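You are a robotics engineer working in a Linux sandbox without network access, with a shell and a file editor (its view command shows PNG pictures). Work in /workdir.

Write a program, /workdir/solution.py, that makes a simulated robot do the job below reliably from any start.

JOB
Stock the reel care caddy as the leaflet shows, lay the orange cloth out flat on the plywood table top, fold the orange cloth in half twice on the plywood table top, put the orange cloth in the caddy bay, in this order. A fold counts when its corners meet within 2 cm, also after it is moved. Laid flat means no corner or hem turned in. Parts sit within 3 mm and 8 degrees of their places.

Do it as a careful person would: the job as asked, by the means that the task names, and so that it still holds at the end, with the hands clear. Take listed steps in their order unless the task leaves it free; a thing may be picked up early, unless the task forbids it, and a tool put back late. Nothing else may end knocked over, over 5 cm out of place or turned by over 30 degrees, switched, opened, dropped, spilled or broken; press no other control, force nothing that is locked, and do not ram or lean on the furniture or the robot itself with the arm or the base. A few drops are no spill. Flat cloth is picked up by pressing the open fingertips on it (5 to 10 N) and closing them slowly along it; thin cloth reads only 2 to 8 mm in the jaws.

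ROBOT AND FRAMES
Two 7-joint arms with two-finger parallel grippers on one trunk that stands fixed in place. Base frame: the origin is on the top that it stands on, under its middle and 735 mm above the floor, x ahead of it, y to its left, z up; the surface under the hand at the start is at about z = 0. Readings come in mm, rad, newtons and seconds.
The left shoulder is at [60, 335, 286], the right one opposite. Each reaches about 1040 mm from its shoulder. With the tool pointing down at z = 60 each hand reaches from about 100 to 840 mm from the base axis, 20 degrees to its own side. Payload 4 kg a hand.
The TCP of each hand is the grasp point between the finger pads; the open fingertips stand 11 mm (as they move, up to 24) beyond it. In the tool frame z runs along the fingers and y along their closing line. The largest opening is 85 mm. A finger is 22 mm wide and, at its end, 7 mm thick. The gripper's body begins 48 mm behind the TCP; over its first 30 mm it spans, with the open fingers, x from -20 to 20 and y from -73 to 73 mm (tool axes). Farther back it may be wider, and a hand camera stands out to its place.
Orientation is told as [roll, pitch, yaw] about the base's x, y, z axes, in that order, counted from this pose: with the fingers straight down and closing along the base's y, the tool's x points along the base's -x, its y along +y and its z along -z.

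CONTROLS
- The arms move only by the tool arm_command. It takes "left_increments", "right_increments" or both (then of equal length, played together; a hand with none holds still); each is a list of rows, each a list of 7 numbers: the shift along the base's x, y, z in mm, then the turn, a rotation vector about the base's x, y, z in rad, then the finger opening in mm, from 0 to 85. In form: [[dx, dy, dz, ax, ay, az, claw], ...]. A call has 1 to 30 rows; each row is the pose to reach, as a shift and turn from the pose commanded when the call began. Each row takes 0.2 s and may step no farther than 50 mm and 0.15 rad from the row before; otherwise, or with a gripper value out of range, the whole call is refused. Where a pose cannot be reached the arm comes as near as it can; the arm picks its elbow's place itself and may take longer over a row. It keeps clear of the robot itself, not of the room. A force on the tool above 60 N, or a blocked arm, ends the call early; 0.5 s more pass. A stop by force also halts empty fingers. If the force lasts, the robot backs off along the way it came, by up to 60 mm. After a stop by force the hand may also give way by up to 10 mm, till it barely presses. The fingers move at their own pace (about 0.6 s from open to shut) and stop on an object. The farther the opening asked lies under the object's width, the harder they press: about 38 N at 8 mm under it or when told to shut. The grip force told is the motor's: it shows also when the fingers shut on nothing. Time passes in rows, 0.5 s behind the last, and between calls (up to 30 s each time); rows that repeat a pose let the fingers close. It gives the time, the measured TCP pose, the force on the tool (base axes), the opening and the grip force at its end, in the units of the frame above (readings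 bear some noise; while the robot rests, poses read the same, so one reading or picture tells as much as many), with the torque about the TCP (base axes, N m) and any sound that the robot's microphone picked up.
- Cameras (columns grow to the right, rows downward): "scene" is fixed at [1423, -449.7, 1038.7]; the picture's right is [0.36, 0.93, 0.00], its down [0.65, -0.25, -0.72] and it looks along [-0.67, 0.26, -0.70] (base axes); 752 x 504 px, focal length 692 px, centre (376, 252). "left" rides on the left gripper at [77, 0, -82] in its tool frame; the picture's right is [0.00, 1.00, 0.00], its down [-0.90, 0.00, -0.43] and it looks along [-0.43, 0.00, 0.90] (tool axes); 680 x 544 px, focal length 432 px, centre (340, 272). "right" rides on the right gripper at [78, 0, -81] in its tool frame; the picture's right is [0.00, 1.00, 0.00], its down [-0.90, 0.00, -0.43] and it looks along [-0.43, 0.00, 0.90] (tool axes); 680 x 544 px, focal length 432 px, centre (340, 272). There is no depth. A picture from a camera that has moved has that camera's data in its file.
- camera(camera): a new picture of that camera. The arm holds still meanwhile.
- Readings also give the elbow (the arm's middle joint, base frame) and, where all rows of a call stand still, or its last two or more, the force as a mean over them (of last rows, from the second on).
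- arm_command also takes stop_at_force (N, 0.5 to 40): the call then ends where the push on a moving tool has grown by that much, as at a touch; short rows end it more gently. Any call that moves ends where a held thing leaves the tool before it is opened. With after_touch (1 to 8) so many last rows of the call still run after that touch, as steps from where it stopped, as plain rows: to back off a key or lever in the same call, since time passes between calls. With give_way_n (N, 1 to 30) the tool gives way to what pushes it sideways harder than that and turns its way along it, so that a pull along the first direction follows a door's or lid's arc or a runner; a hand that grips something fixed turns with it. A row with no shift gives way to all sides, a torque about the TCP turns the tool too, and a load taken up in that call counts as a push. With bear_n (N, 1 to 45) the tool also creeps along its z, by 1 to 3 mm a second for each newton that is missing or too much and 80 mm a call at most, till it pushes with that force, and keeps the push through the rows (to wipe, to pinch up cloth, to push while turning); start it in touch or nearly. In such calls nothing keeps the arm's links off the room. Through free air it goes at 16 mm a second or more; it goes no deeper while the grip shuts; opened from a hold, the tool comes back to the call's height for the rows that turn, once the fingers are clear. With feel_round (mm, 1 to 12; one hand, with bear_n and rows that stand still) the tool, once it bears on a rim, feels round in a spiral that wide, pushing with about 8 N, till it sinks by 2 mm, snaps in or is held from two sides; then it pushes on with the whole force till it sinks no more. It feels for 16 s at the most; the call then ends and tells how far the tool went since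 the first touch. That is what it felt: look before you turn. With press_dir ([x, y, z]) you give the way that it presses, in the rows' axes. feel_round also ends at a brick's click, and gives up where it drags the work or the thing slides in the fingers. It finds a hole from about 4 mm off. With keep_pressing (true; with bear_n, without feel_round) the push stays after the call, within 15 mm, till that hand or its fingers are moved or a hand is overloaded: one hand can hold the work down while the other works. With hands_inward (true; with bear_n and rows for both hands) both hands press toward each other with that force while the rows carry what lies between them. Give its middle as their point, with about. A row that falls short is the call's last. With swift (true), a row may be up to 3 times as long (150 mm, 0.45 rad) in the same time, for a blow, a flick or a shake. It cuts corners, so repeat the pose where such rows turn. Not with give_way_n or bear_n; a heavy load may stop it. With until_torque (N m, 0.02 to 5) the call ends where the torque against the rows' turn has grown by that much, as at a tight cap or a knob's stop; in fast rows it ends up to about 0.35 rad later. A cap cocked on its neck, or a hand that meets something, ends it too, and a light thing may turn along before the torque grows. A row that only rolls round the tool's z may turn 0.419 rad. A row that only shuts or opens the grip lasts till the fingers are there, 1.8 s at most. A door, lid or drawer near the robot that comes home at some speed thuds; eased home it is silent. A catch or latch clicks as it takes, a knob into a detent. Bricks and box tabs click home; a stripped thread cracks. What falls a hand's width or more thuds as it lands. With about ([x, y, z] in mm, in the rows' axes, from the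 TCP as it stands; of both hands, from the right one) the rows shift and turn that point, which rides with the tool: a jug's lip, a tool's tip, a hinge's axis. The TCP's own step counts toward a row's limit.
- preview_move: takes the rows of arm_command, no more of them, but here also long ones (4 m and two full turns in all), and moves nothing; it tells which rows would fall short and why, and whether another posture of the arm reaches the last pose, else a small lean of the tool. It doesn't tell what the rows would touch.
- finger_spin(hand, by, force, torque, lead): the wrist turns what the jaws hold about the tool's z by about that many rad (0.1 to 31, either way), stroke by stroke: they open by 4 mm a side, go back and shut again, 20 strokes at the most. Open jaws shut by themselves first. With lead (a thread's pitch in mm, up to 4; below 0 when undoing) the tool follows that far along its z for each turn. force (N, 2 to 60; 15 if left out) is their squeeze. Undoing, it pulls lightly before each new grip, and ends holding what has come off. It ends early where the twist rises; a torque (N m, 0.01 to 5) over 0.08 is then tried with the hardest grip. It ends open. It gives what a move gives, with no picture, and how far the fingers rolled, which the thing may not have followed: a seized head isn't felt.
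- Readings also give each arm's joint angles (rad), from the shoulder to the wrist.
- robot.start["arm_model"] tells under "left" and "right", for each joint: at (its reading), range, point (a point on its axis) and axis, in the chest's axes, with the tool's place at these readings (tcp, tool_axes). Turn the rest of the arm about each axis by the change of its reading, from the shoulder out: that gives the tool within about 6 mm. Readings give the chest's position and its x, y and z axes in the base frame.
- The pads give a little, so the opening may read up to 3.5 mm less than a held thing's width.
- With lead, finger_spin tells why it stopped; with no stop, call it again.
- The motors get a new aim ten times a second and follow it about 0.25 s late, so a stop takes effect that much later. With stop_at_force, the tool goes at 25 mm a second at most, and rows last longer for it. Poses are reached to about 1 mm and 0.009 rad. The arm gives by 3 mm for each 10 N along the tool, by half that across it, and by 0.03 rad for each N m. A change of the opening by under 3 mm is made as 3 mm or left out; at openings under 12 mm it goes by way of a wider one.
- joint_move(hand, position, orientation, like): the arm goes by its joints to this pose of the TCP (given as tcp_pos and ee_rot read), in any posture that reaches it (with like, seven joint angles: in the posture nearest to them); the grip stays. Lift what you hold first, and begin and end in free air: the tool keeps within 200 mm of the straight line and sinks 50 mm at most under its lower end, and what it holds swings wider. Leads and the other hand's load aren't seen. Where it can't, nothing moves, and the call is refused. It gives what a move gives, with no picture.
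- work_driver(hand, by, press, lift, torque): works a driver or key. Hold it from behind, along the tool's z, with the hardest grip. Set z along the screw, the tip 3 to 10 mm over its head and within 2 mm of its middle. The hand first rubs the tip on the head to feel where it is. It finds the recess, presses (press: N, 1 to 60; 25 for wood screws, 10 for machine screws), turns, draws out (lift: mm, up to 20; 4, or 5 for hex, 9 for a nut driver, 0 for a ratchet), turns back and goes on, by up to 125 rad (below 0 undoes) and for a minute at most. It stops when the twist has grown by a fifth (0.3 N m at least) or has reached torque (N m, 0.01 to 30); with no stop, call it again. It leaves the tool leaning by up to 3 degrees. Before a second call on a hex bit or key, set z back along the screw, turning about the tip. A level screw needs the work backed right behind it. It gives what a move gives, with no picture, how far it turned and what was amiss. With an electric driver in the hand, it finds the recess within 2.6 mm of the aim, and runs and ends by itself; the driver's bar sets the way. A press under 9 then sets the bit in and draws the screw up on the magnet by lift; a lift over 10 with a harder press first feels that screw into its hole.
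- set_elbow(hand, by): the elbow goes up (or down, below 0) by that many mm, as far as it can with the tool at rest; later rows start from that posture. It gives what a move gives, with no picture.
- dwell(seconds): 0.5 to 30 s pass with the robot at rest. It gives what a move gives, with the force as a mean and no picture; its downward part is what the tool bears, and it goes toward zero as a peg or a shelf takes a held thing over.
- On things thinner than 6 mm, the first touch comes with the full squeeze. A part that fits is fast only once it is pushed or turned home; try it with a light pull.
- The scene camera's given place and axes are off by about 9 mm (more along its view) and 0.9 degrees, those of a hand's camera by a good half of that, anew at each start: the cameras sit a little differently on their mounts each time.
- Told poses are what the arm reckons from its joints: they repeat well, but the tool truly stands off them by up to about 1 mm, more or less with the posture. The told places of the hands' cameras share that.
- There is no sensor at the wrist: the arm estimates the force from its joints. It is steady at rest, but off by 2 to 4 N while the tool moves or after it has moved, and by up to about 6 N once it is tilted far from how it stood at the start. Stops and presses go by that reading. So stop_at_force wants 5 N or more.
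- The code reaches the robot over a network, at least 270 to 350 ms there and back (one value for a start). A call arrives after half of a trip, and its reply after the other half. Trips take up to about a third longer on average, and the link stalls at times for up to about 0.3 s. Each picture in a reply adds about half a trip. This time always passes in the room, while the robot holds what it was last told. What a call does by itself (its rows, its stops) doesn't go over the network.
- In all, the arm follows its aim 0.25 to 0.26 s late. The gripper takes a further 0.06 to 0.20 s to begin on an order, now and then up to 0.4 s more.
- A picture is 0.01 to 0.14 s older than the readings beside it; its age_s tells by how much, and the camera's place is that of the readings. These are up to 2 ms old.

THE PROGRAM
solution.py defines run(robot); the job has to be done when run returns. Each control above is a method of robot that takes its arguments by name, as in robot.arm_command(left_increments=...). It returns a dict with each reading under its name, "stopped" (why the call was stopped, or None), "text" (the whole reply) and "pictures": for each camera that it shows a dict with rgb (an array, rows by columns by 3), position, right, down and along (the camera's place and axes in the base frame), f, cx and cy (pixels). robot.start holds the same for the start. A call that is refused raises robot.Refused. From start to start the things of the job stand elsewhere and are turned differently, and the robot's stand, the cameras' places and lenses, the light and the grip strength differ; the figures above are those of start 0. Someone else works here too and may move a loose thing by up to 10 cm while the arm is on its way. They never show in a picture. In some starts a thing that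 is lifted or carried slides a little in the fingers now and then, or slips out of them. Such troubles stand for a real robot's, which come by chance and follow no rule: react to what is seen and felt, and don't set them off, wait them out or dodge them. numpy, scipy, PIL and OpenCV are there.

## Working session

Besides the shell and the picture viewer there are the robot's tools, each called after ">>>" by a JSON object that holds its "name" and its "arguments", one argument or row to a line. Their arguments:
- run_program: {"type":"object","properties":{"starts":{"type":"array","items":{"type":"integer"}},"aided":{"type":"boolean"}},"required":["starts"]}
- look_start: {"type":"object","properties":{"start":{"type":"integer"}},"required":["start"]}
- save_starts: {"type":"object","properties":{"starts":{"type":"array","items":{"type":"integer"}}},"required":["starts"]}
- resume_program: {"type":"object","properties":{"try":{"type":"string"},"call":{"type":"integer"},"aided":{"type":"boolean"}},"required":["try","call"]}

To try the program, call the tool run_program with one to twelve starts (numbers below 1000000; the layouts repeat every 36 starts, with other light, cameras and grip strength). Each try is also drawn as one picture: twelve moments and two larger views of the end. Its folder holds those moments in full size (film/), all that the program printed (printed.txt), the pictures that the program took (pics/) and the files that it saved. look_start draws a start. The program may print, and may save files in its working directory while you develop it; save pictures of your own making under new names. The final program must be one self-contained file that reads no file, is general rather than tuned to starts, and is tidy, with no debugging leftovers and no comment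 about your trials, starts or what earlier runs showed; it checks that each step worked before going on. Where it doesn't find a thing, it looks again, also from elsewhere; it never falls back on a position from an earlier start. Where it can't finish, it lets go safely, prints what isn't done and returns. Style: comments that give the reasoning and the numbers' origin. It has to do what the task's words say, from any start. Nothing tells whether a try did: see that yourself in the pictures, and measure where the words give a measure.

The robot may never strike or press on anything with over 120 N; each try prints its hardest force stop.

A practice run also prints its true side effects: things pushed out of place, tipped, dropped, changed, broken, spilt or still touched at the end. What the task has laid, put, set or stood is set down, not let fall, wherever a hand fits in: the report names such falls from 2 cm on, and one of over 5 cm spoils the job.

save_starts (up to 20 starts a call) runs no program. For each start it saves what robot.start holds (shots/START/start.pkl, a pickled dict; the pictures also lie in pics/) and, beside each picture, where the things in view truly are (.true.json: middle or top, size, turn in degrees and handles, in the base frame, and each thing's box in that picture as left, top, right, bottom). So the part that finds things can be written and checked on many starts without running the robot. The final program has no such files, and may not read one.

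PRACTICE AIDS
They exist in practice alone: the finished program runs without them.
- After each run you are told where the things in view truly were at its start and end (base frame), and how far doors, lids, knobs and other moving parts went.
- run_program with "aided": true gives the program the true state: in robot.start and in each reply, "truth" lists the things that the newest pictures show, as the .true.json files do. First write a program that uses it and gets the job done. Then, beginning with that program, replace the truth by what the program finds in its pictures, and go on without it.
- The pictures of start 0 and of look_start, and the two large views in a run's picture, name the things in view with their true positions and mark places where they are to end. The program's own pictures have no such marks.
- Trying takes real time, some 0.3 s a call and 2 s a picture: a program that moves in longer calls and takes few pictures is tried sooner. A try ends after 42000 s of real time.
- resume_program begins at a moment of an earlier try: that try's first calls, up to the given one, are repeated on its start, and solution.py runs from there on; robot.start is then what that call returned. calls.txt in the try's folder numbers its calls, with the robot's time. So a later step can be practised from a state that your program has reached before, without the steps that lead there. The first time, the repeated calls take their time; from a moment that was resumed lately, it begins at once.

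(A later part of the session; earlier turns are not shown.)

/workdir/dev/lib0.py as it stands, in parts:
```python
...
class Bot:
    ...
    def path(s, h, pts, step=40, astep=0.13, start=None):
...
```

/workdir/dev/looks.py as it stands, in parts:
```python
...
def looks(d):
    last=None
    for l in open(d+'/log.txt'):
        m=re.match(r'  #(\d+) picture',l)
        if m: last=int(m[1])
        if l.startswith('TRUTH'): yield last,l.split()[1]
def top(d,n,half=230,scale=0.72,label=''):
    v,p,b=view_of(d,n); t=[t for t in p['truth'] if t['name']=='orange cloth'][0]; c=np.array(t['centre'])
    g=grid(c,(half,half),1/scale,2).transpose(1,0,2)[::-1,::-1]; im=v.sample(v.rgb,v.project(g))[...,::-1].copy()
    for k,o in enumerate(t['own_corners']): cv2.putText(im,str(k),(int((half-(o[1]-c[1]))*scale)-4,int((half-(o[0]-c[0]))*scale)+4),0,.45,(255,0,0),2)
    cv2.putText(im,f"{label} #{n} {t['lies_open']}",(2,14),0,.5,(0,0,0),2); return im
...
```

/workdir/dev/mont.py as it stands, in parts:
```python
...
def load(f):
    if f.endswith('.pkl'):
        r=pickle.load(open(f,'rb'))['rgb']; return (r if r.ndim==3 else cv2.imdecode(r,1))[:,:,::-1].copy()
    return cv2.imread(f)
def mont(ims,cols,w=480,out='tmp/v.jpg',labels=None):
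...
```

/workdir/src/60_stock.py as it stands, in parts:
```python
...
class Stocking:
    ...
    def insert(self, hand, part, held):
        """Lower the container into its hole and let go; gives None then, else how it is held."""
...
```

```bash
cd /workdir; cat src/30_caddy.py | head -60; cat dev/hook.py dev/x2.py dev/build.sh dev/load.py dev/looks.py dev/mont.py
```

```text
# --------------------------------------------------------------------------- the caddy

# The caddy's build, measured on calibrated pictures of it.
CADDY_HALF = np.array([139.0, 135.0])
BAY_MIDDLE, BAY_HALF, BAY_Z = np.array([0.0, -26.0]), np.array([131.0, 101.0]), 8.0
RACK_V, RACK_HALF_WIDTH, RACK_Z = 105.0, 30.0, 28.0
HOLE_U = np.array([-107.0, -59.0, -15.5, 24.0, 59.5, 91.0, 119.0])
HOLE_D = np.array([39.0, 34.0, 30.0, 26.0, 22.0, 18.0, 15.0])
HOLE_V, HOLE_Z = 108.0, 8.0
LABEL_V, LABEL_HALF = 82.0, np.array([12.75, 4.8])


def rack_edges():
    """Points on the holes' rims and the labels' borders, with normals from dark to light."""
    ring = np.array([toward(a)[:2] for a in np.arange(24) * np.pi / 12])
    points, normals = [], []
    for u, d in zip(HOLE_U, HOLE_D):
        points += list([u, HOLE_V] + ring * d / 2)
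        normals += list(ring)
        for s in (-1, 1):
            points += [[u + 4.5 * k, LABEL_V + s * LABEL_HALF[1]] for k in range(-2, 3)]
            points += [[u + s * LABEL_HALF[0], LABEL_V + 2.5 * k] for k in (-1, 1)]
            normals += [[0, -s]] * 5 + [[-s, 0]] * 2
    return np.array([at(p, RACK_Z) for p in points]), np.array([at(n, 0) for n in normals])


RACK_POINTS, RACK_NORMALS = rack_edges()


def find_rack(view, centre, half, angles):
    """Match dark holes beside white labels in a top view; gives (correlation, caddy pose)."""
    step = 2.5
    ground = grid(centre, (half, half), step, RACK_Z)
    pixels = view.project(ground)
    top = view.sample(view.grey, pixels)
    top = (top - cv2.GaussianBlur(top, (0, 0), 20 / step)) * view.sees(pixels)
    patch = grid((0, 0), (140, 140), step, 0)
    best = -1.0, None
    for angle in angles:
        u, v, _ = np.moveaxis(patch @ turn(angle) + [0, RACK_V, 0], -1, 0)
        du = np.abs(u[..., None] - HOLE_U)
        holes = (np.hypot(du, v[..., None] - HOLE_V) < HOLE_D / 2).any(-1)
        labels = (du < LABEL_HALF[0]).any(-1) & (np.abs(v - LABEL_V) < LABEL_HALF[1])
        rack = (np.abs(u) < CADDY_HALF[0] - 2) & (np.abs(v - RACK_V) < RACK_HALF_WIDTH - 2)
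        pattern = labels * 1.0 - holes
        pattern = ((pattern - pattern[rack].mean()) * rack).astype(np.float32)
        match = cv2.matchTemplate(top, pattern, cv2.TM_CCORR)
        energy = cv2.matchTemplate(top * top, rack.astype(np.float32), cv2.TM_CCORR)
        score = match / np.sqrt((np.abs(energy) + 0.01 * rack.sum()) * (pattern ** 2).sum())
        j, i = np.unravel_index(score.argmax(), score.shape)
        if score[j, i] > best[0]:
            middle = ground[j + len(patch) // 2, i + len(patch) // 2] - turn(angle)[:, 1] * RACK_V
            best = score[j, i], np.array([middle[0], middle[1], wrap(angle)])
    return best


def measure_rack(view, pose, reach):
    """The steepest step within reach of each rack edge: (indices, pixels, pixel normals)."""
    def pixels_of(offsets):
        return view.project(to_base(pose, RACK_POINTS + offsets))


# ======================= dev harness
import sys, os, time, pickle, traceback
np.set_printoptions(precision=2, suppress=True, linewidth=200)
class _Proxy:
    def __init__(s, robot):
        s.r, s.start, s.Refused, s.n, s.np, s.t0 = robot, robot.start, robot.Refused, 0, 0, time.time(); s.truth = {}
        s.keep(robot.start)
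    def keep(s, rep):
        for t in rep.get('truth') or []: s.truth[t['name']] = t
    def __getattr__(s, name):
        f = getattr(s.r, name)
        def call(**kw):
            s.n += 1
            try: rep = f(**kw)
            except s.Refused as e:
                print('  #REFUSED', name, e); s.n -= 1; raise
            s.keep(rep)
            if name == 'camera':
                cam = kw['camera']; pic = dict(rep['pictures'][cam]); s.np += 1
                pic['truth'] = rep.get('truth'); pic['cam'] = cam; pic['read'] = {k: v for k, v in rep.items() if k not in ('pictures', 'truth')}
                pic['rgb'] = cv2.imencode('.jpg', np.ascontiguousarray(pic['rgb']), [1, 97, cv2.IMWRITE_JPEG_SAMPLING_FACTOR, 0x111111])[1]
                pickle.dump(pic, open('c%03d.pkl' % s.n, 'wb')); print('  #%d picture %s' % (s.n, cam))
            elif name != 'preview_move':
                hands = [h for h in HANDS if h + '_increments' in kw or kw.get('hand') == h] or []
                opts = {k: v for k, v in kw.items() if 'increments' not in k and k not in ('hand', 'position', 'orientation', 'like')}
                o = '  #%d %.0fs/%.0fr %s %s' % (s.n, rep.get('clock', 0), time.time() - s.t0, name if name != 'arm_command' else '', opts or '')
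                for h in hands:
                    o += ' | %s %s F%s w%.1f g%.0f q3,5,6,7 %s ez%d' % (h[0], np.round(rep[h + '_tcp_pos'], 1), np.round(rep[h + '_force']).astype(int), rep[h + '_gripper_width'], rep[h + '_grip_force'], np.round(np.array(rep[h + '_joint angles'])[[2, 4, 5, 6]], 1), rep[h + '_elbow'][2])
                if rep.get('stopped'): o += ' STOP: ' + rep['stopped'][:110]
                for l in rep.get('text', '').split('\n'):
                    if any(w in l.lower() for w in ('sound', 'heard', 'thud', 'short', 'felt', 'note')): o += ' TXT: ' + l[:160]
                print(o)
            return rep
        return call
_run = run
def run(robot):
    global PROXY
    out = sys.stdout; sys.stdout = open('log.txt', 'w', buffering=1); PROXY = _Proxy(robot)
    try: (dev_run if 'dev_run' in globals() else _run)(PROXY)
    except Exception:
        traceback.print_exc(file=sys.stdout); print(traceback.format_exc()[-300:], file=out)
    sys.stdout = out
def save_state(rig, bench, name='state.pkl'):
    pickle.dump(dict(mount=rig.mount, bench=vars(bench)), open(name, 'wb'))
def load_state(rig, path):
    d = pickle.load(open(path, 'rb')); rig.mount = d['mount']; bench = Bench(); vars(bench).update(d['bench']); return bench
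_survey = survey
def survey(rig):
    bench = _survey(rig); save_state(rig, bench)
    print('survey', bench.caddy, bench.leaflet, rig.mount)
    return bench
def _show(x):
    if isinstance(x, Sighting): return 'S(%s %s %.2f)' % (np.round(x.foot, 1), np.round(x.axis, 2), x.score)
    if isinstance(x, Part): return x.name
    if isinstance(x, (float, np.floating)): return '%.2f' % x
    if isinstance(x, (tuple, list)): return '(' + ', '.join(map(_show, x[:6])) + ')'
    if isinstance(x, np.ndarray): return str(np.round(x, 2)) if x.size < 13 else 'arr'
    if isinstance(x, (str, int, bool, np.bool_, type(None))): return str(x)
    return '.'
def trace(owner, name, args=True):
    f = owner[name] if isinstance(owner, dict) else getattr(owner, name)
    def g(*a, **k):
        t = time.process_time(); r = f(*a, **k)
        print('%s(%s) -> %s [%.1fs]' % (name, ', '.join(x for x in map(_show, a) if x not in ('.', 'arr')) if args else '', _show(r), time.process_time() - t)); return r
    owner.__setitem__(name, g) if isinstance(owner, dict) else setattr(owner, name, g)
for _n in ('find_in_grip', 'fit_freely', 'find_standing', 'find_lying', 'in_its_hole'): trace(globals(), _n)
for _n in ('take', 'insert', 'stand_at'): trace(Stocking, _n)
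_fr = fit_rack
def fit_rack(view, pose, free_height=False):
    r = _fr(view, pose, free_height); print('fit_rack %.2f' % r[0], np.round((r[1] - pose) * [1, 1, 100], 2)); return r
def truth_cloth(tag, ol=None):
    t = PROXY.truth.get('orange cloth'); o = np.array(t['own_corners'])
    print('TRUTH', tag, 'open', t['lies_open'], 'top', t.get('top_z'), o.astype(int).tolist(), 'sides', np.linalg.norm(o - np.roll(o, 1, 0), axis=1).round(), 'diag', round(dist(o[0], o[2])), round(dist(o[1], o[3])))
    if ol is not None:
        print('SEEN area %.2f' % (ol.area / SIDE ** 2), [(c.point[:2].round().astype(int).tolist(), round(float(c.score), 2), int(np.linalg.norm(o[:, :2] - c.point[:2], axis=1).min())) for c in ol.corners() if c.score > 0.1], 'quad', np.linalg.norm(ol.quad() - np.roll(ol.quad(), 1, 0), axis=1).round(1), ol.lies_as(SIDE, SIDE)[1:])
    return t, o
def spy(cls, name, before=(), after=()):
    f = getattr(cls, name)
    def g(self, *a, **k):
        for c in before: print('SPY before', name, c); PROXY.camera(camera=c)
        r = f(self, *a, **k)
        for c in after: print('SPY after', name, c); PROXY.camera(camera=c)
        return r
    setattr(cls, name, g)
spy(Folding, 'lay', before=('scene',), after=('scene', 'left', 'right'))
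def quick_start(robot, run='009'):
    start = int(os.getcwd().split('start')[-1]); rig = Rig(robot); bench = load_state(rig, f'/workdir/runs/{run}_start{start}/state.pkl'); save_state(rig, bench)
    rig.move({hand: [changed(rig.pose(hand), z=450)] for hand in HANDS})
    for hand in HANDS: rig.unwind(hand)
    return start, rig, bench
def dev_run(robot):
    start, rig, bench = quick_start(robot); k = [0, 1, 2, 3, 4, 5, 6, 7, 15, 24, 31, 33].index(start)
    VARIANT.update(release=('plain', 'wipe')[k % 2], fold_release=('plain', 'lean')[k // 2 % 2]); print(VARIANT)
    F = Folding(rig, bench)
    for n in range(5):
        ol = F.look(); t, o = truth_cloth('look%d' % n, ol)
        if np.linalg.norm(o - np.roll(o, 1, 0), axis=1).min() > 290 and ol.area > 0.92 * SIDE ** 2: break
        if n == 4: return
        F.spread_once(ol)
    F.fold(ol, lambda q: fold_cost(bench, q)); ol = F.look(); truth_cloth('fold1', ol)
    F.fold(ol, lambda q: 0); ol = F.look(); truth_cloth('fold2', ol)
#!/bin/bash
# build.sh [dev experiment file]: without 'final', the dev harness is appended
cd /workdir
if [ "$1" == final ]; then cat src/*.py > solution.py; else cat src/*.py dev/hook.py $@ > solution.py; fi
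python3 -c "import solution" && rm -rf __pycache__ && wc -l solution.py
import glob,pickle,time,os,sys
for f in sorted(glob.glob('/workdir/src/[1-8]*.py')): exec(compile(open(f).read(),f,'exec'))
np.set_printoptions(precision=2,suppress=True,linewidth=190)
def pic_of(path):
    p=pickle.load(open(path,'rb'))
    if p['rgb'].ndim<3: p['rgb']=cv2.imdecode(p['rgb'],1)
    return p
def state_of(d):
    s=pickle.load(open(d+'/state.pkl','rb')); b=Bench(); vars(b).update(s['bench']); return s['mount'],b
def view_of(d,n):
    m,b=state_of(d); p=pic_of(f'{d}/c{n:03d}.pkl'); return View(p,m.get(p['cam'],np.zeros(6))),p,b
sys.path.insert(0,'/workdir/dev')
from mont import mont
"""looks.py RUN starts... : montage of the overhead pictures (rectified) before each TRUTH line"""
exec(open('/workdir/dev/load.py').read())
import re
def looks(d):
    last=None
    for l in open(d+'/log.txt'):
        m=re.match(r'  #(\d+) picture',l)
        if m: last=int(m[1])
        if l.startswith('TRUTH'): yield last,l.split()[1]
def top(d,n,half=230,scale=0.72,label=''):
    v,p,b=view_of(d,n); t=[t for t in p['truth'] if t['name']=='orange cloth'][0]; c=np.array(t['centre'])
    g=grid(c,(half,half),1/scale,2).transpose(1,0,2)[::-1,::-1]; im=v.sample(v.rgb,v.project(g))[...,::-1].copy()
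    for k,o in enumerate(t['own_corners']): cv2.putText(im,str(k),(int((half-(o[1]-c[1]))*scale)-4,int((half-(o[0]-c[0]))*scale)+4),0,.45,(255,0,0),2)
    cv2.putText(im,f"{label} #{n} {t['lies_open']}",(2,14),0,.5,(0,0,0),2); return im
if __name__=='__main__':
    rows=[[top(d,n,label=f'{s} {tag}') for n,tag in looks(d)][-7:] for s in sys.argv[2:] for d in [f'runs/{sys.argv[1]}_start{s}']]
    w=max(map(len,rows)); cv2.imwrite('tmp/v.jpg',np.vstack([np.hstack(r+[r[0]*0]*(w-len(r))) for r in rows]))
import sys,pickle,cv2,numpy as np,glob
def load(f):
    if f.endswith('.pkl'):
        r=pickle.load(open(f,'rb'))['rgb']; return (r if r.ndim==3 else cv2.imdecode(r,1))[:,:,::-1].copy()
    return cv2.imread(f)
def mont(ims,cols,w=480,out='tmp/v.jpg',labels=None):
    h=int(w*ims[0].shape[0]/ims[0].shape[1]); o=[]
    for k,im in enumerate(ims):
        s=min(w/im.shape[1],h/im.shape[0]); r=cv2.resize(im,None,fx=s,fy=s,interpolation=cv2.INTER_AREA if s<1 else cv2.INTER_CUBIC)
        c=np.zeros((h,w,3),np.uint8); r=r[:h,:w]; c[:r.shape[0],:r.shape[1]]=r
        if labels: cv2.putText(c,labels[k],(4,14),0,0.5,(0,0,0),3); cv2.putText(c,labels[k],(4,14),0,0.5,(255,255,255),1)
        o.append(c)
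    while len(o)%cols: o.append(np.zeros((h,w,3),np.uint8))
    cv2.imwrite(out,np.vstack([np.hstack(o[i:i+cols]) for i in range(0,len(o),cols)]),[1,90])
if __name__=='__main__':
    cols=int(sys.argv[1]); w=int(sys.argv[2]); fs=sys.argv[3:]
    mont([load(f) for f in fs],cols,w,labels=[f.replace('runs/','').replace('_start','s').replace('.pkl','').replace('pics/','').replace('.png','') for f in fs])
```

View /workdir/start0/pics/000_scene.png

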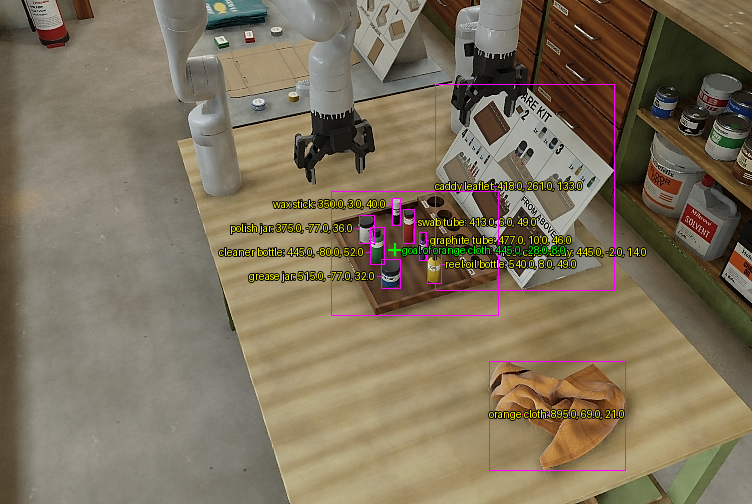

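```bash
cd /workdir; for s in 0 24; do echo == $s; sed -n '/^fold/,$p' runs/010_start$s/log.txt | sed 's/q3,5,6,7 \[[^]]*\] ez[0-9]*//g' | cut -c1-330; done
```

```text
== 0
fold 3.02 {'right': array([ 740.06, -195.9 ,   24.44,    4.67,    0.  ,    0.  ,   36.  ]), 'left': array([751.11,  80.55,  26.97,   4.67,  -0.02,  -0.42,  36.  ])} Lane(middle=array([ 380., -335.,    0.]), heading=np.float64(3.1016251918903195), trail=array([ 0.04,  1.  , -0.  ]))
  #95 260s/1771r   | r [ 379.1 -400.3  449.5] F[ 0  3 -1] w85.0 g0 
  #96 265s/1780r   | l [751.3  80.5  97. ] F[ 1 -2 -1] w36.4 g0 
  #97 269s/1789r   | r [ 740.1 -195.2   94.1] F[0 0 2] w36.4 g0 
  #98 271s/1793r   | r [ 740.6 -196.5   46.6] F[-1  1  2] w36.4 g0 
  #99 273s/1798r  {'stop_at_force': 8} | r [ 739.7 -195.6   27.7] F[-1  1 -1] w36.4 g0 
  #100 277s/1821r  {'bear_n': 7, 'press_dir': [0, 0, -1]} | r [ 740.9 -194.7   25.9] F[0 2 7] w2.1 g26 
  #101 278s/1829r   | r [ 740.2 -195.9   28.5] F[-2  2  1] w2.1 g25 
  #102 279s/1838r   | l [750.7  80.2  49.3] F[ 1  1 -2] w36.4 g0 
  #103 281s/1849r  {'stop_at_force': 8} | l [751.5  81.2  29.6] F[ 0 -3 -1] w36.4 g0 
  #104 290s/1910r  {'bear_n': 7, 'press_dir': [0, 0, -1]} | l [754.   79.9  28. ] F[ 0 -2  7] w2.4 g33 
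  #105 291s/1919r   | l [751.8  80.5  28.6] F[ 2 -2 -2] w2.4 g33 
  #106 294s/1949r   | l [745.9  76.4 204.2] F[-1 -2  0] w2.4 g33  | r [ 737.1 -194.5  203.5] F[0 2 1] w2.1 g26 
SPY before lay scene
  #107 picture scene
  #108 302s/2021r   | l [ 250.7 -134.3  203.3] F[ 1 -2 -1] w2.4 g33  | r [ 525.5 -146.3  204.7] F[0 2 0] w1.8 g25 
  #109 304s/2036r dwell {'seconds': 1.0}
  #110 310s/2086r   | l [ 243.1 -330.3   33.1] F[0 1 3] w2.4 g33  | r [ 517.5 -339.8   32.5] F[-1  4  7] w2.4 g27 
SPY after lay scene
  #111 picture scene
SPY after lay left
  #112 picture left
SPY after lay right
  #113 picture right
  #114 315s/2128r   | l [ 243.2 -329.3   30.5] F[ 0 -1 -1] w24.5 g0  | r [ 517.7 -340.2   34.5] F[-2  1  1] w24.1 g0 
  #115 316s/2134r   | l [ 242.7 -329.5   34.4] F[ 0 -1  0] w24.5 g0  | r [ 517.2 -340.2   44.6] F[-1  2  0] w24.1 g0  TXT: left hand out of reach, approached as far as the arm can: row 1 (row 1: the arm would meet the other arm; short by 11.0 mm and 0.0 rad)
  #116 317s/2139r   | l [ 243.1 -329.3   36.8] F[-1 -2 -2] w24.5 g0  TXT: left hand out of reach, approached as far as the arm can: row 1 (row 1: the arm would meet the other arm; short by 29.0 mm and 0.0 rad)
  #117 320s/2156r   | r [ 319.5 -273.   416.7] F[1 1 1] w85.0 g0 
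  #118 picture right
TRUTH fold1 open 0.49 top 22.0 [[528, -196, 1], [524, -196, 4], [211, -195, 1], [215, -202, 1]] sides [313.   5. 313.   8.] diag 317 309
SEEN area 0.47 [([531, -344], 0.92, 148), ([527, -198], 0.71, 1), ([213, -196], 0.78, 2), ([213, -263], 0.11, 61), ([304, -341], 0.58, 165)] quad [143.7 300.  162.  324. ] (-30.346911206517177, array([2.79, 7.32, 6.38, 8.22]))
fold 1.75 {'right': array([ 378.79, -327.31,   26.97,    4.79,   -0.03,    0.42,   36.  ]), 'left': array([ 369.51, -210.  ,   26.6 ,    4.79,    0.02,   -0.28,   36.  ])} Lane(middle=array([ 260., -170.,    0.]), heading=np.float64(2.5224259884251303), trail=array([-0.58, -0.81,  0.  ]))
  #119 324s/2177r   | r [ 380.4 -400.   449.2] F[0 1 1] w85.0 g0 
  #120 329s/2190r   | l [ 369.7 -209.9   97.2] F[-1 -1 -1] w35.7 g0 
  #121 333s/2199r   | r [ 378.2 -327.1   97.9] F[-2  2  1] w35.7 g0 
  #122 335s/2202r   | r [ 379.2 -327.8   48.2] F[-1  2  2] w35.7 g0 
  #123 336s/2208r  {'stop_at_force': 8} | r [ 378.9 -327.1   30.1] F[-2  2  3] w35.7 g0 
  #124 340s/2232r  {'bear_n': 7, 'press_dir': [0, 0, -1]} | r [ 379.3 -326.7   28.3] F[0 1 6] w2.4 g28 
  #125 342s/2244r   | r [ 378.6 -327.1   34.1] F[ 0  2 -1] w2.4 g27 
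  #126 343s/2256r   | l [ 369.5 -209.6   47.9] F[-1  0 -1] w35.7 g0 
  #127 345s/2270r  {'stop_at_force': 8} | l [ 369.  -210.5   29.6] F[0 0 0] w35.7 g0 
  #128 349s/2302r  {'bear_n': 7, 'press_dir': [0, 0, -1]} | l [ 371.4 -212.6   28.4] F[1 1 7] w2.4 g25 
  #129 350s/2314r   | l [ 369.  -210.8   30.1] F[ 0 -2 -2] w2.4 g24 
  #130 353s/2339r   | l [ 370.3 -209.9  205.3] F[ 1 -2 -2] w2.4 g24  | r [ 378.7 -327.1  206.2] F[-1  3  0] w2.4 g27 
SPY before lay scene
  #131 picture scene
  #132 357s/2366r   | l [ 172.1 -268.6  204.9] F[ 0 -2  0] w2.4 g24  | r [ 234.4 -359.9  205. ] F[-1  0  1] w2.4 g27  TXT: left hand out of reach, approached as far as the arm can: row 12 (row 12: the arm would meet the other arm; short by 21.0 mm and 0.07 rad)
  #133 359s/2379r dwell {'seconds': 1.0}
  #134 360s/2387r   | l [ 172.1 -268.7  204.9] F[ 0 -2  0] w2.4 g24  | r [ 227.9 -360.8  204.8] F[-1  2  0] w2.4 g27  TXT: left hand out of reach, approached as far as the arm can: row 1 (row 1: the arm would meet the other arm; short by 15.0 mm and 0.052 rad)
SPY after lay scene
  #135 picture scene
SPY after lay left
  #136 picture left
SPY after lay right
  #137 picture right
  #138 363s/2414r   | l [ 172.  -268.7  204.8] F[ 0 -2  1] w24.5 g0  | r [ 227.2 -360.5  204.4] F[0 1 1] w24.5 g0 
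  #139 364s/2417r   | l [ 172.1 -268.7  204.8] F[ 0 -2  1] w24.5 g0  | r [ 227.2 -360.5  204.4] F[0 1 1] w24.5 g0  STOP: stopped in row 1 (left hand): the arm was blocked (arm near the other arm); the commanded pose is now the meas TXT: left hand out of reach, approached as far as the arm can: row 1 (row 1: the arm would meet th
  #140 369s/2425r   | l [379.5 400.2 450.3] F[ 0 -1 -2] w85.0 g0 
  #141 373s/2432r   | r [ 242.4 -214.5  429.7] F[1 1 0] w85.0 g0 
  #142 picture right
  #143 377s/2439r   | r [ 252.5 -381.7  509.3] F[0 1 1] w85.0 g0 
  #144 picture right
TRUTH fold2 open 0.22 top 40.0 [[253, -320, 2], [228, -312, 1], [178, -324, 1], [204, -398, 2]] sides [92. 26. 51. 78.] diag 75 89
SEEN area 0.16 [([290, -404], 0.61, 86), ([129, -320], 0.86, 48), ([142, -428], 0.53, 68)] quad [131.9 120.5 162.8 100.3] (34.77437766296924, array([ 6.6 ,  7.53, 11.23,  3.51]))
== 24
fold 5.38 {'right': array([591.26, -24.25,  26.86,   0.19,   0.55,   0.11,  36.  ]), 'left': array([853.05,  26.39,  26.26,   0.19,   0.69,   0.13,  36.  ])} Lane(middle=array([ 470., -185.,    0.]), heading=np.float64(0.19110166137590903), trail=array([ 0.19, -0.98, -0.  ]))
  #68 176s/1431r   | l [853.2  25.7  95.5] F[-2 -2  2] w36.7 g0 
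  #69 180s/1438r   | r [590.8 -24.4  97.2] F[ 3 -2  2] w36.4 g0 
  #70 181s/1443r   | r [591.3 -24.3  48.8] F[ 2 -2  1] w36.4 g0 
  #71 183s/1448r  {'stop_at_force': 8} | r [591.3 -24.9  29.7] F[ 1 -2  1] w36.4 g0 
  #72 186s/1467r  {'bear_n': 7, 'press_dir': [0, 0, -1]} | r [592.2 -21.6  27.5] F[ 1 -1  7] w2.5 g29 
  #73 188s/1475r   | r [591.5 -24.4  30.5] F[ 1 -1  0] w2.5 g29 
  #74 189s/1485r   | l [853.   26.   47.9] F[-2 -1  0] w36.7 g0 
  #75 191s/1498r  {'stop_at_force': 8} | l [853.3  27.1  30. ] F[-2 -2  3] w36.7 g0 
  #76 195s/1525r  {'bear_n': 7, 'press_dir': [0, 0, -1]} | l [854.   25.2  26.8] F[-2 -2  7] w2.0 g34 
  #77 196s/1536r   | l [853.   26.8  28.5] F[-3 -2  2] w2.0 g34 
  #78 200s/1565r   | l [856.9  35.2 204.3] F[-2  0  0] w2.0 g34  | r [597.2 -22.9 204. ] F[4 0 1] w2.0 g29 
SPY before lay scene
  #79 picture scene
  #80 206s/1628r   | l [ 637.  -338.   200.8] F[-4  0 -1] w2.0 g34  | r [ 374.6 -402.1  203.9] F[5 0 0] w2.5 g28 
  #81 208s/1644r dwell {'seconds': 1.0}
  #82 213s/1691r   | l [ 604.8 -157.9   33.3] F[-1 -3  5] w2.0 g34  | r [ 337.4 -211.1   32.4] F[ 3 -4  6] w2.5 g30 
SPY after lay scene
  #83 picture scene
SPY after lay left
  #84 picture left
SPY after lay right
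  #85 picture right
  #86 217s/1738r   | l [ 603.5 -157.8   30.3] F[0 0 1] w24.1 g0  | r [ 337.7 -210.7   33.3] F[ 2 -2  0] w24.1 g0 
  #87 219s/1752r   | l [ 603.3 -158.   140.4] F[-1  0  1] w24.1 g0  | r [ 337.  -210.8  140.4] F[3 0 1] w24.4 g0 
  #88 224s/1761r   | l [380.1 400.2 449.5] F[-1 -1  1] w85.1 g0 
  #89 227s/1767r   | r [ 389.9 -277.9  413.8] F[ 1 -1 -2] w84.8 g0 
  #90 picture right
TRUTH fold1 open 0.5 top 25.0 [[324, -340, 2], [630, -298, 3], [641, -291, 1], [330, -328, 1]] sides [ 13. 309.  13. 313.] diag 321 302
SEEN area 0.52 [([328, -339], 0.92, 4), ([639, -291], 0.38, 2), ([621, -149], 0.58, 143), ([306, -190], 0.76, 139)] quad [315.3 154.4 316.2 158.4] (5.02583571935304, array([2.55, 1.17, 7.65, 5.43]))
fold 1.56 {'left': array([ 463.7 , -183.97,   26.6 ,   -1.42,    0.04,   -0.28,   36.  ]), 'right': array([ 481.91, -300.86,   26.6 ,   -1.42,   -0.04,    0.28,   36.  ])} Lane(middle=array([ 440., -260.,    0.]), heading=np.float64(-1.5907728519733895), trail=array([-1.  ,  0.02, -0.  ]))
  #91 231s/1778r   | r [ 379.8 -400.2  449.6] F[3 0 0] w84.8 g0 
  #92 236s/1788r   | l [ 463.3 -184.3   96.4] F[-1  0 -1] w35.6 g0 
  #93 240s/1798r   | r [ 482.3 -300.9   96.7] F[3 0 1] w36.1 g0 
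  #94 241s/1803r   | l [ 464.4 -183.4   48.8] F[ 0 -1  0] w35.6 g0 
  #95 243s/1811r  {'stop_at_force': 8} | l [ 463.3 -184.5   29.4] F[-1  0  1] w35.6 g0 
  #96 251s/1881r  {'bear_n': 7, 'press_dir': [0, 0, -1]} | l [ 465.2 -185.8   28.5] F[ 0 -1  6] w3.6 g22 
  #97 253s/1893r   | l [ 463.7 -184.1   30.6] F[0 0 0] w3.6 g22 
  #98 254s/1908r   | r [ 481.1 -301.    48.2] F[ 1 -1  0] w36.1 g0 
  #99 256s/1924r  {'stop_at_force': 8} | r [ 482.4 -300.6   29.9] F[ 1 -1  1] w36.1 g0 
  #100 264s/2016r  {'bear_n': 7, 'press_dir': [0, 0, -1]} | r [ 483.8 -300.1   28.5] F[ 2 -1  6] w7.6 g5 
  #101 266s/2030r   | r [ 482.1 -300.8   32.7] F[ 2 -1 -1] w1.7 g36  STOP: stopped in row 2 (right hand): the held thing left the tool; the commanded pose is now the measured one
  #102 269s/2059r   | l [ 463.5 -184.1  206.2] F[ 1  1 -2] w3.6 g22  | r [ 481.7 -301.4  205.8] F[2 0 0] w1.7 g35 
SPY before lay scene
  #103 picture scene
  #104 273s/2100r   | l [ 245.8 -196.6  204.3] F[ 0 -2  0] w3.6 g22  | r [ 244.  -314.9  205. ] F[1 1 0] w1.7 g36 
  #105 275s/2116r dwell {'seconds': 1.0}
  #106 280s/2169r   | l [ 441.7 -201.3   32.3] F[-1  0  1] w3.6 g22  | r [ 438.6 -318.8   31.6] F[ 0 -1  2] w1.7 g35 
SPY after lay scene
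  #107 picture scene
SPY after lay left
  #108 picture left
SPY after lay right
  #109 picture right
  #110 283s/2206r   | l [ 441.4 -200.9   31.5] F[0 0 0] w23.5 g0  | r [ 438.4 -318.7   30.8] F[ 1 -2  2] w23.5 g0 
  #111 285s/2216r   | l [ 441.6 -201.   141.8] F[0 0 0] w23.5 g0  | r [ 438.3 -319.   141.6] F[0 0 1] w23.5 g0 
  #112 290s/2225r   | l [379.3 400.  450.2] F[ 0 -1  1] w85.1 g0 
  #113 295s/2234r   | r [ 315.7 -270.4  418.4] F[2 1 2] w85.1 g0 
  #114 picture right
TRUTH fold2 open 0.29 top 39.0 [[295, -326, 1], [326, -320, 1], [276, -240, 1], [266, -238, 21]] sides [95. 32. 94. 22.] diag 88 104
SEEN area 0.29 [([451, -333], 0.78, 125), ([457, -183], 0.51, 189), ([315, -142], 0.41, 105), ([266, -237], 0.88, 1), ([298, -325], 0.94, 3)] quad [196.6 166.2 147.3 171.8] (-41.568137723253045, array([ 8.87,  4.22,  1.36, 21.26]))
```

```bash
cd /workdir; python3 - <<'E'
import json,glob
f=sorted(glob.glob('shots/0/pics/*scene*.true.json'))
print(f)
d=json.load(open(f[0]))
for t in (d if isinstance(d,list) else d.get('things',d)):
    if 'cloth' in t['name'] or 'caddy' in t['name']: print(t)
E
ls runs/010_start0 runs/010_start0/film | head -80
```

```text
['shots/0/pics/000_scene.true.json']
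{'name': 'orange cloth', 'centre': [895.0, 69.0, 21.0], 'corners': [[997.0, -5.0, 10.0], [932.0, 197.0, 11.0], [840.0, 196.0, 1.0], [818.0, -8.0, 5.0]], 'top_z': 70.0, 'own_corners': [[830.0, -16.0, 7.0], [904.0, 41.0, 1.0], [997.0, -5.0, 10.0], [840.0, 196.0, 1.0]], 'lies_open': 0.29, 'box': [489, 361, 625, 470]}
{'name': 'caddy bay', 'top': [445.0, -28.0, 8.0], 'size': [262.0, 202.0], 'yaw': 0.0}
{'name': 'caddy leaflet', 'centre': [418.0, 261.0, 133.0], 'size': [420.0, 193.0, 265.0], 'yaw': 0.0, 'tilt': 0, 'foot_top_z': [0.0, 265.0], 'box': [435, 84, 614, 290]}
{'name': 'reel care caddy', 'centre': [445.0, -2.0, 14.0], 'size': [278.0, 270.0, 28.0], 'yaw': 0.0, 'tilt': 0, 'foot_top_z': [0.0, 28.0], 'box': [331, 191, 498, 315]}
runs/010_start0:
c005.pkl
c020.pkl
c025.pkl
c026.pkl
c027.pkl
c032.pkl
c034.pkl
c050.pkl
c055.pkl
c056.pkl
c057.pkl
c062.pkl
c064.pkl
c080.pkl
c085.pkl
c086.pkl
c087.pkl
c092.pkl
c094.pkl
c107.pkl
c111.pkl
c112.pkl
c113.pkl
c118.pkl
c131.pkl
c135.pkl
c136.pkl
c137.pkl
c142.pkl
c144.pkl
calls.txt
film
film.png
log.txt
pics
printed.txt
solution.py
state.pkl

runs/010_start0/film:
00_0s.png
01_35s.png
02_67s.png
03_82s.png
04_109s.png
05_139s.png
06_164s.png
07_198s.png
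08_240s.png
09_290s.png
10_349s.png
11_377s.png
```

```bash
cd /workdir; cat > dev/crop.py <<'E'
"""crop.py cols w files... : scene pictures cropped round the cloth's box, others whole"""
import sys; sys.path.insert(0,'/workdir/dev')
from mont import *
def get(f):
    im=load(f)
    if f.endswith('.pkl'):
        p=pickle.load(open(f,'rb'))
        if p['cam']=='scene' and p['truth']:
            t=[t for t in p['truth'] if t['name']=='orange cloth']
            if t and 'box' in t[0]:
                l,u,r,b=t[0]['box']; cx,cy=(l+r)//2,(u+b)//2; h=max(r-l,int((b-u)*1.25))//2+30
                x0=int(np.clip(cx-h,0,752-2*h)); y0=int(np.clip(cy-h*0.8,0,504-1.6*h)); im=im[y0:y0+int(1.6*h),x0:x0+2*h]
    return im
if __name__=='__main__':
    cols=int(sys.argv[1]); w=int(sys.argv[2]); fs=sys.argv[3:]
    mont([get(f) for f in fs],cols,w,labels=[f.replace('runs/','').replace('_start','s').replace('.pkl','') for f in fs])
E
r=runs/010_start24; python3 dev/crop.py 4 450 $r/c079.pkl $r/c083.pkl $r/c084.pkl $r/c090.pkl $r/c103.pkl $r/c107.pkl $r/c108.pkl $r/c114.pkl
```

```text
(no output)
```

View /workdir/tmp/v.jpg

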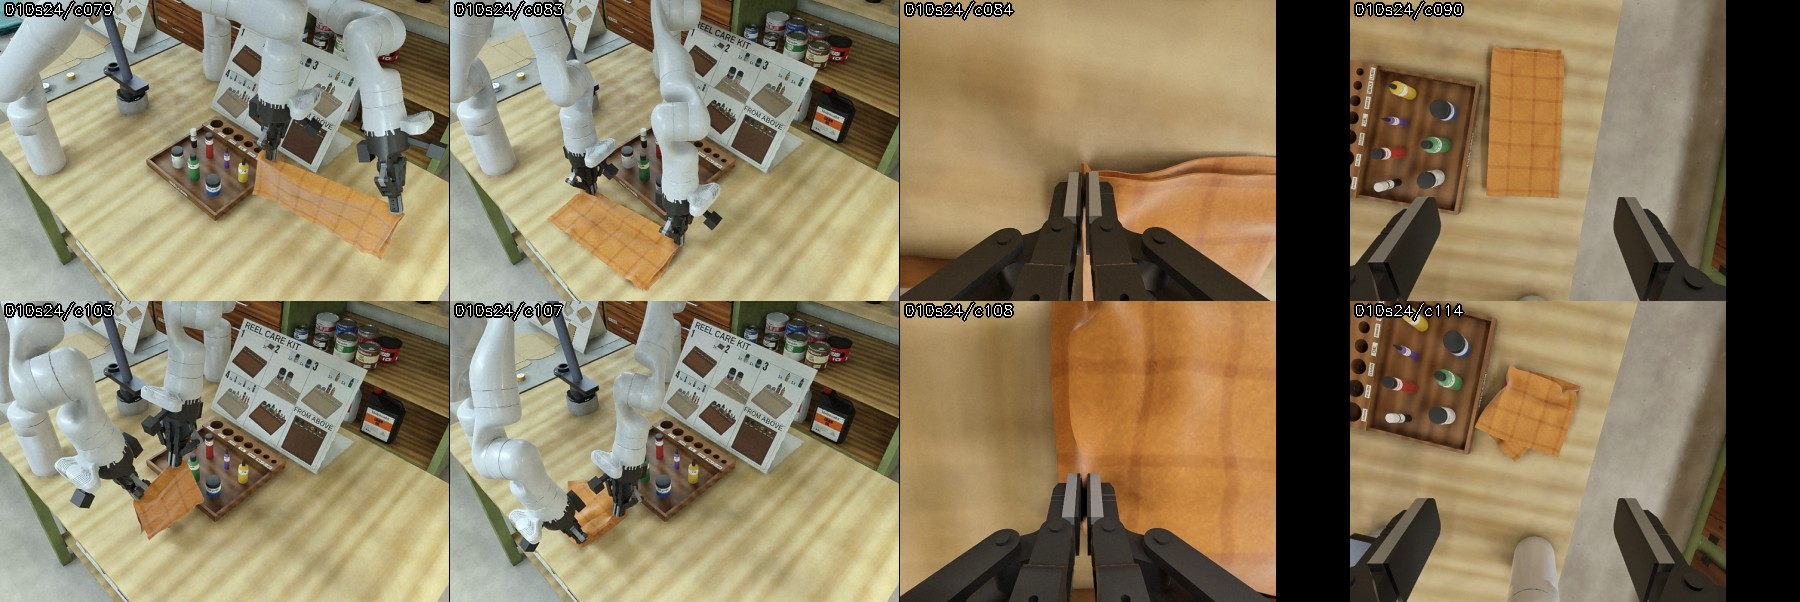

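```bash
cd /workdir; cat > dev/lays.py <<'E'
"""lays.py RUN start:k ... : for the k-th lay of that start: look before, scene before, left, right after, look after"""
exec(open('/workdir/dev/looks.py').read().split("if __name__")[0])
from crop import get
ims=[];labs=[]
for a in sys.argv[2:]:
    s,k=a.split(':');d=f'runs/{sys.argv[1]}_start{s}';L=open(d+'/log.txt').read().split('\n')
    i=[j for j,l in enumerate(L) if l.startswith('SPY before lay')][int(k)]
    n0=int(re.match(r'  #(\d+)',L[i+1])[1]); j=[j for j in range(i,len(L)) if L[j].startswith('SPY after lay left')][0]; n1=int(re.match(r'  #(\d+)',L[j+1])[1])
    lk=[n for n,_ in looks(d)]; b=max(n for n in lk if n<n0); c=min(n for n in lk if n>n1)
    ims+=[top(d,b,200,0.9),get(f'{d}/c{n0:03d}.pkl'),get(f'{d}/c{n1:03d}.pkl')[100:,70:610],get(f'{d}/c{n1+1:03d}.pkl')[100:,70:610],top(d,c,200,0.9)]; labs+=['',a,'L','R','']
ims[0]=cv2.copyMakeBorder(ims[0],0,0,0,40,0)
mont(ims,5,380,labels=labs)
E
python3 dev/lays.py 010 2:1 2:2 3:1 3:2
```

```text
(no output)
```

View /workdir/tmp/v.jpg

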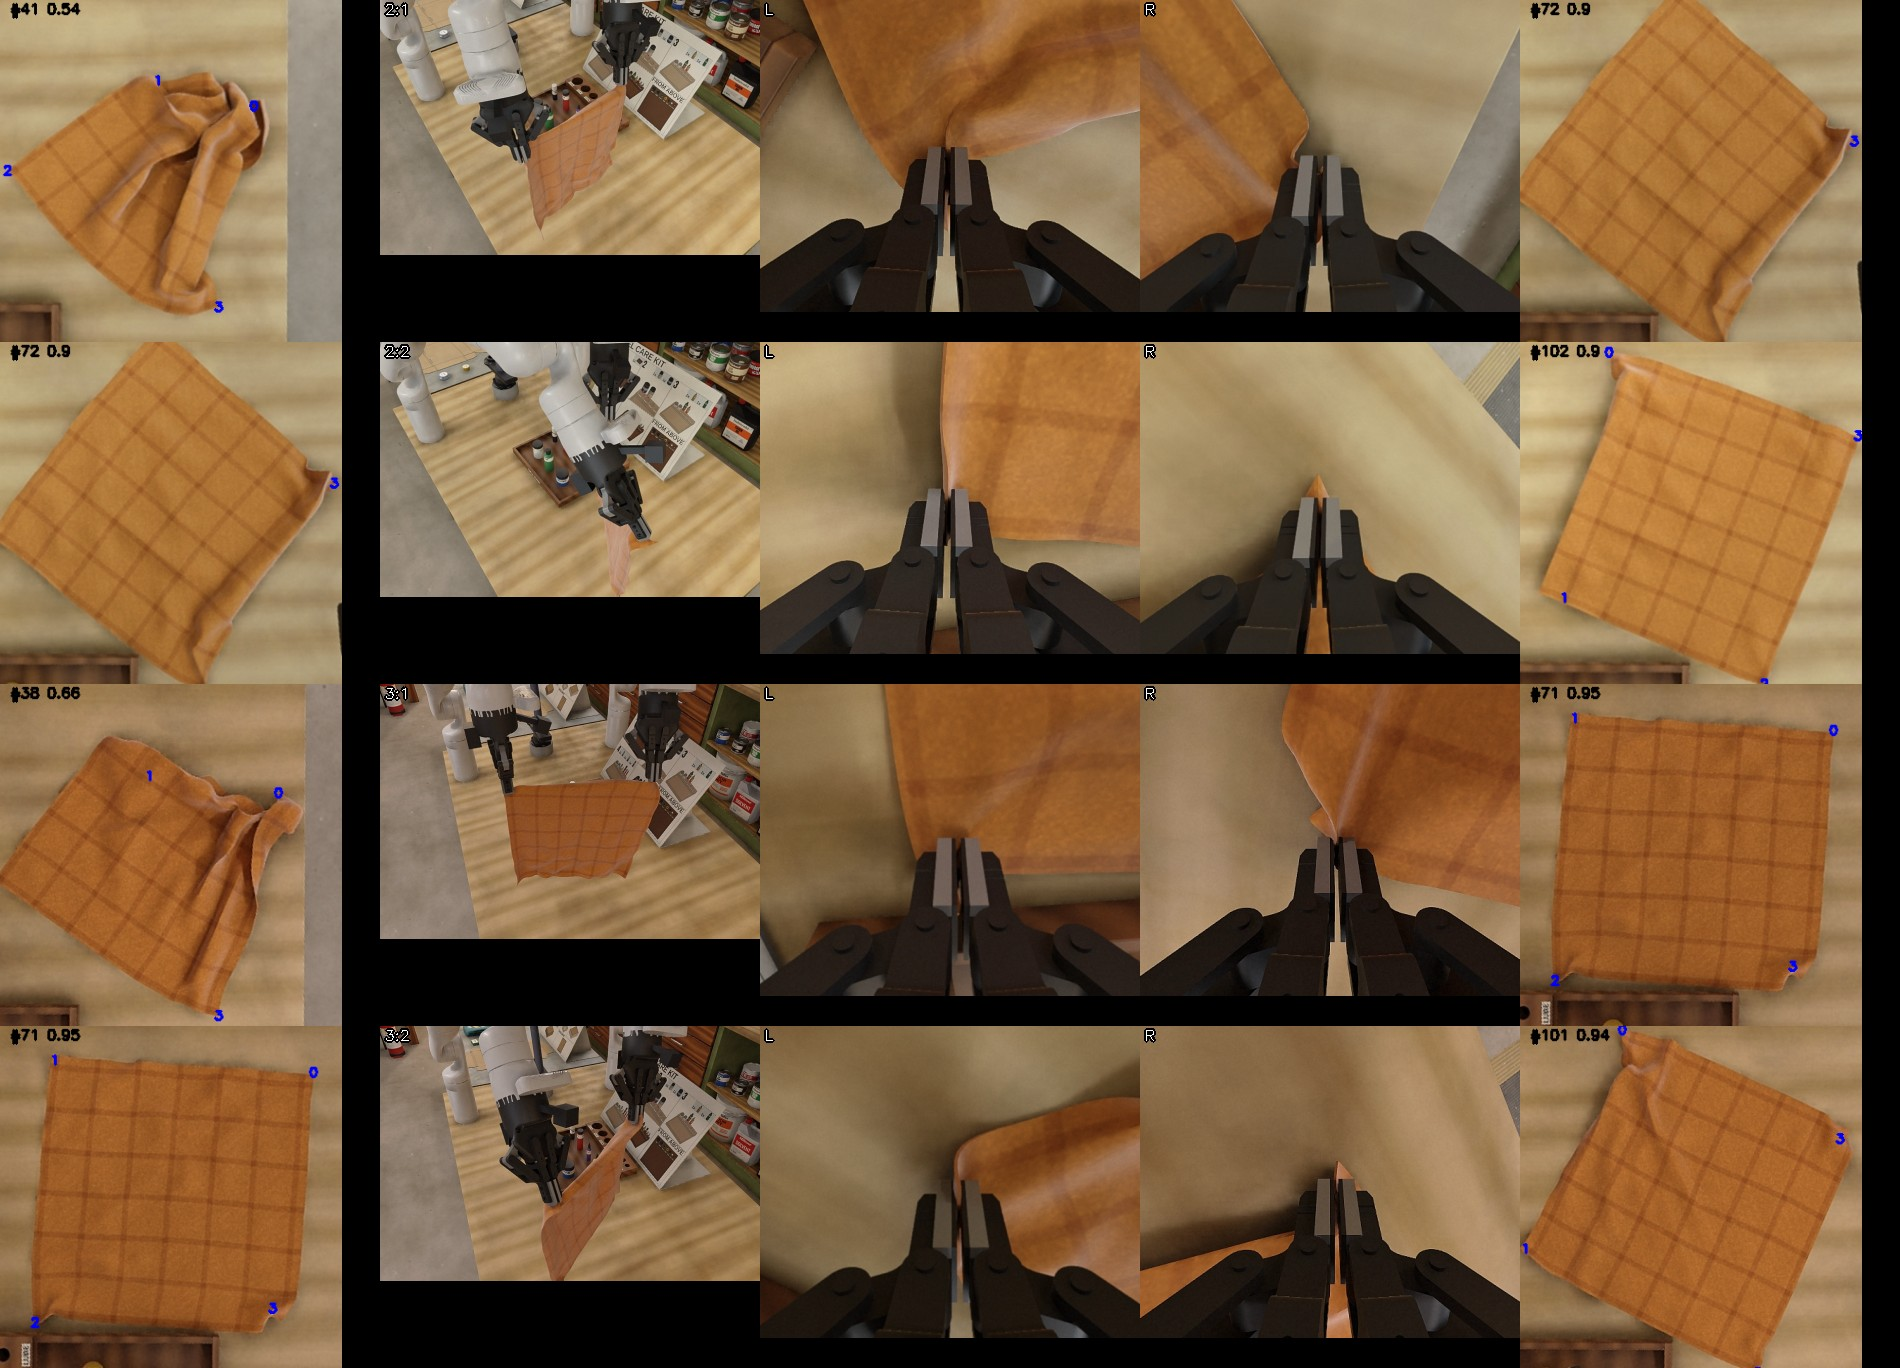

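```bash
cd /workdir; grep -n "TRUTH" -B1 runs/010_start24/log.txt | cut -c1-220; grep -n "TRUTH" -B1 runs/010_start0/log.txt | cut -c1-220; head -8 runs/010_start24/calls.txt | cut -c1-150; cat > solution.py <<'E'
import time, os
def run(robot):
    print(time.time() % 10000, os.getcwd(), list(robot.start.get('pictures', {})), robot.start.get('clock'), 'left_tcp_pos' in robot.start)
    robot.dwell(seconds=5)
    print(time.time() % 10000)
E
```

```text
6-  #5 picture right
7:TRUTH look0 open 0.23 top 62.0 [[796, -14, 8], [857, 46, 1], [923, 28, 1], [770, 147, 1]] sides [163.  86.  68. 194.] diag 134 133
--
50-  #38 picture right
51:TRUTH look1 open 0.51 top 44.0 [[552, -176, 27], [693, -203, 3], [762, 85, 1], [576, 91, 1]] sides [269. 146. 296. 186.] diag 336 316
--
87-  #67 picture left
88:TRUTH look2 open 0.97 top 10.0 [[606, -179, 1], [904, -118, 1], [859, 187, 1], [557, 129, 1]] sides [312. 304. 308. 308.] diag 445 426
--
117-  #90 picture right
118:TRUTH fold1 open 0.5 top 25.0 [[324, -340, 2], [630, -298, 3], [641, -291, 1], [330, -328, 1]] sides [ 13. 309.  13. 313.] diag 321 302
--
148-  #114 picture right
149:TRUTH fold2 open 0.29 top 39.0 [[295, -326, 1], [326, -320, 1], [276, -240, 1], [266, -238, 21]] sides [95. 32. 94. 22.] diag 88 104
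6-  #5 picture right
7:TRUTH look0 open 0.29 top 70.0 [[830, -16, 7], [904, 41, 1], [997, -5, 10], [840, 196, 1]] sides [212.  94. 104. 255.] diag 167 168
--
43-  #34 picture right
44:TRUTH look1 open 0.64 top 35.0 [[600, -209, 1], [801, -201, 7], [865, 42, 1], [595, 48, 17]] sides [258. 201. 251. 271.] diag 365 323
--
81-  #64 picture right
82:TRUTH look2 open 0.81 top 27.0 [[613, -284, 1], [916, -238, 1], [935, -39, 1], [633, -3, 12]] sides [282. 306. 200. 304.] diag 405 368
--
119-  #94 picture right
120:TRUTH look3 open 0.95 top 14.0 [[583, -201, 1], [886, -222, 2], [906, 91, 1], [598, 95, 1]] sides [296. 304. 314. 308.] diag 435 428
--
150-  #118 picture right
151:TRUTH fold1 open 0.49 top 22.0 [[528, -196, 1], [524, -196, 4], [211, -195, 1], [215, -202, 1]] sides [313.   5. 313.   8.] diag 317 309
--
183-  #144 picture right
184:TRUTH fold2 open 0.22 top 40.0 [[253, -320, 2], [228, -312, 1], [178, -324, 1], [204, -398, 2]] sides [92. 26. 51. 78.] diag 75 89
1 1.7 s arm_command
2 9.3 s joint_move
3 16.9 s joint_move
4 20.5 s arm_command
5 20.8 s camera
6 28.5 s arm_command
7 32.7 s arm_command
8 34.1 s arm_command
```

>>> {"name": "resume_program", "arguments": {
  "try": "010_start24",
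  "call": 1,
  "aided": true
}}

```text
start 24: the program ran to its end; ended at 8 s after 1 calls; force stops 0; side effects: none; picture: runs/011_start24/film.png
truly, at the start (base frame, mm): grease jar middle [465.0, -77.0, 32.0], turned 42.0 degrees; polish jar middle [325.0, -77.0, 36.0], turned -42.0 degrees; cleaner bottle middle [395.0, -80.0, 52.0], turned 0.0 degrees; reel oil bottle middle [490.0, 8.0, 49.0], turned 57.0 degrees; swab tube middle [363.0, 6.0, 49.0], turned -19.0 degrees; wax stick middle [300.0, 3.0, 40.0], turned -57.0 degrees; graphite tube middle [427.0, 10.0, 46.0], turned 19.0 degrees; orange cloth middle [845.0, 69.0, 23.0], its own corners [[796.0, -14.0, 8.0], [857.0, 46.0, 1.0], [923.0, 28.0, 1.0], [770.0, 147.0, 1.0]], 23% lying open; plywood table top top [395.0, -2.0, 0.0], turned 0.0 degrees; caddy bay top [395.0, -28.0, 8.0], turned 0.0 degrees; caddy leaflet middle [401.0, 266.0, 133.0], turned 0.0 degrees; reel care caddy middle [395.0, -2.0, 14.0], turned 0.0 degrees
truly, at the end (base frame, mm): grease jar middle [465.0, -77.0, 32.0], turned 42.0 degrees; polish jar middle [325.0, -77.0, 36.0], turned -42.0 degrees; cleaner bottle middle [395.0, -80.0, 52.0], turned 0.0 degrees; reel oil bottle middle [490.0, 8.0, 49.0], turned 57.0 degrees; swab tube middle [363.0, 6.0, 49.0], turned -19.0 degrees; wax stick middle [300.0, 3.0, 40.0], turned -57.0 degrees; graphite tube middle [427.0, 10.0, 46.0], turned 19.0 degrees; orange cloth middle [845.0, 69.0, 23.0], its own corners [[796.0, -14.0, 8.0], [857.0, 46.0, 1.0], [923.0, 28.0, 1.0], [770.0, 147.0, 1.0]], 23% lying open; plywood table top top [395.0, -2.0, 0.0], turned 0.0 degrees; caddy bay top [395.0, -28.0, 8.0], turned 0.0 degrees; caddy leaflet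 middle [401.0, 266.0, 133.0], turned 0.0 degrees
4713.767529010773 /workdir/runs/011_start24 [] 1.7 True
4723.728043317795
```

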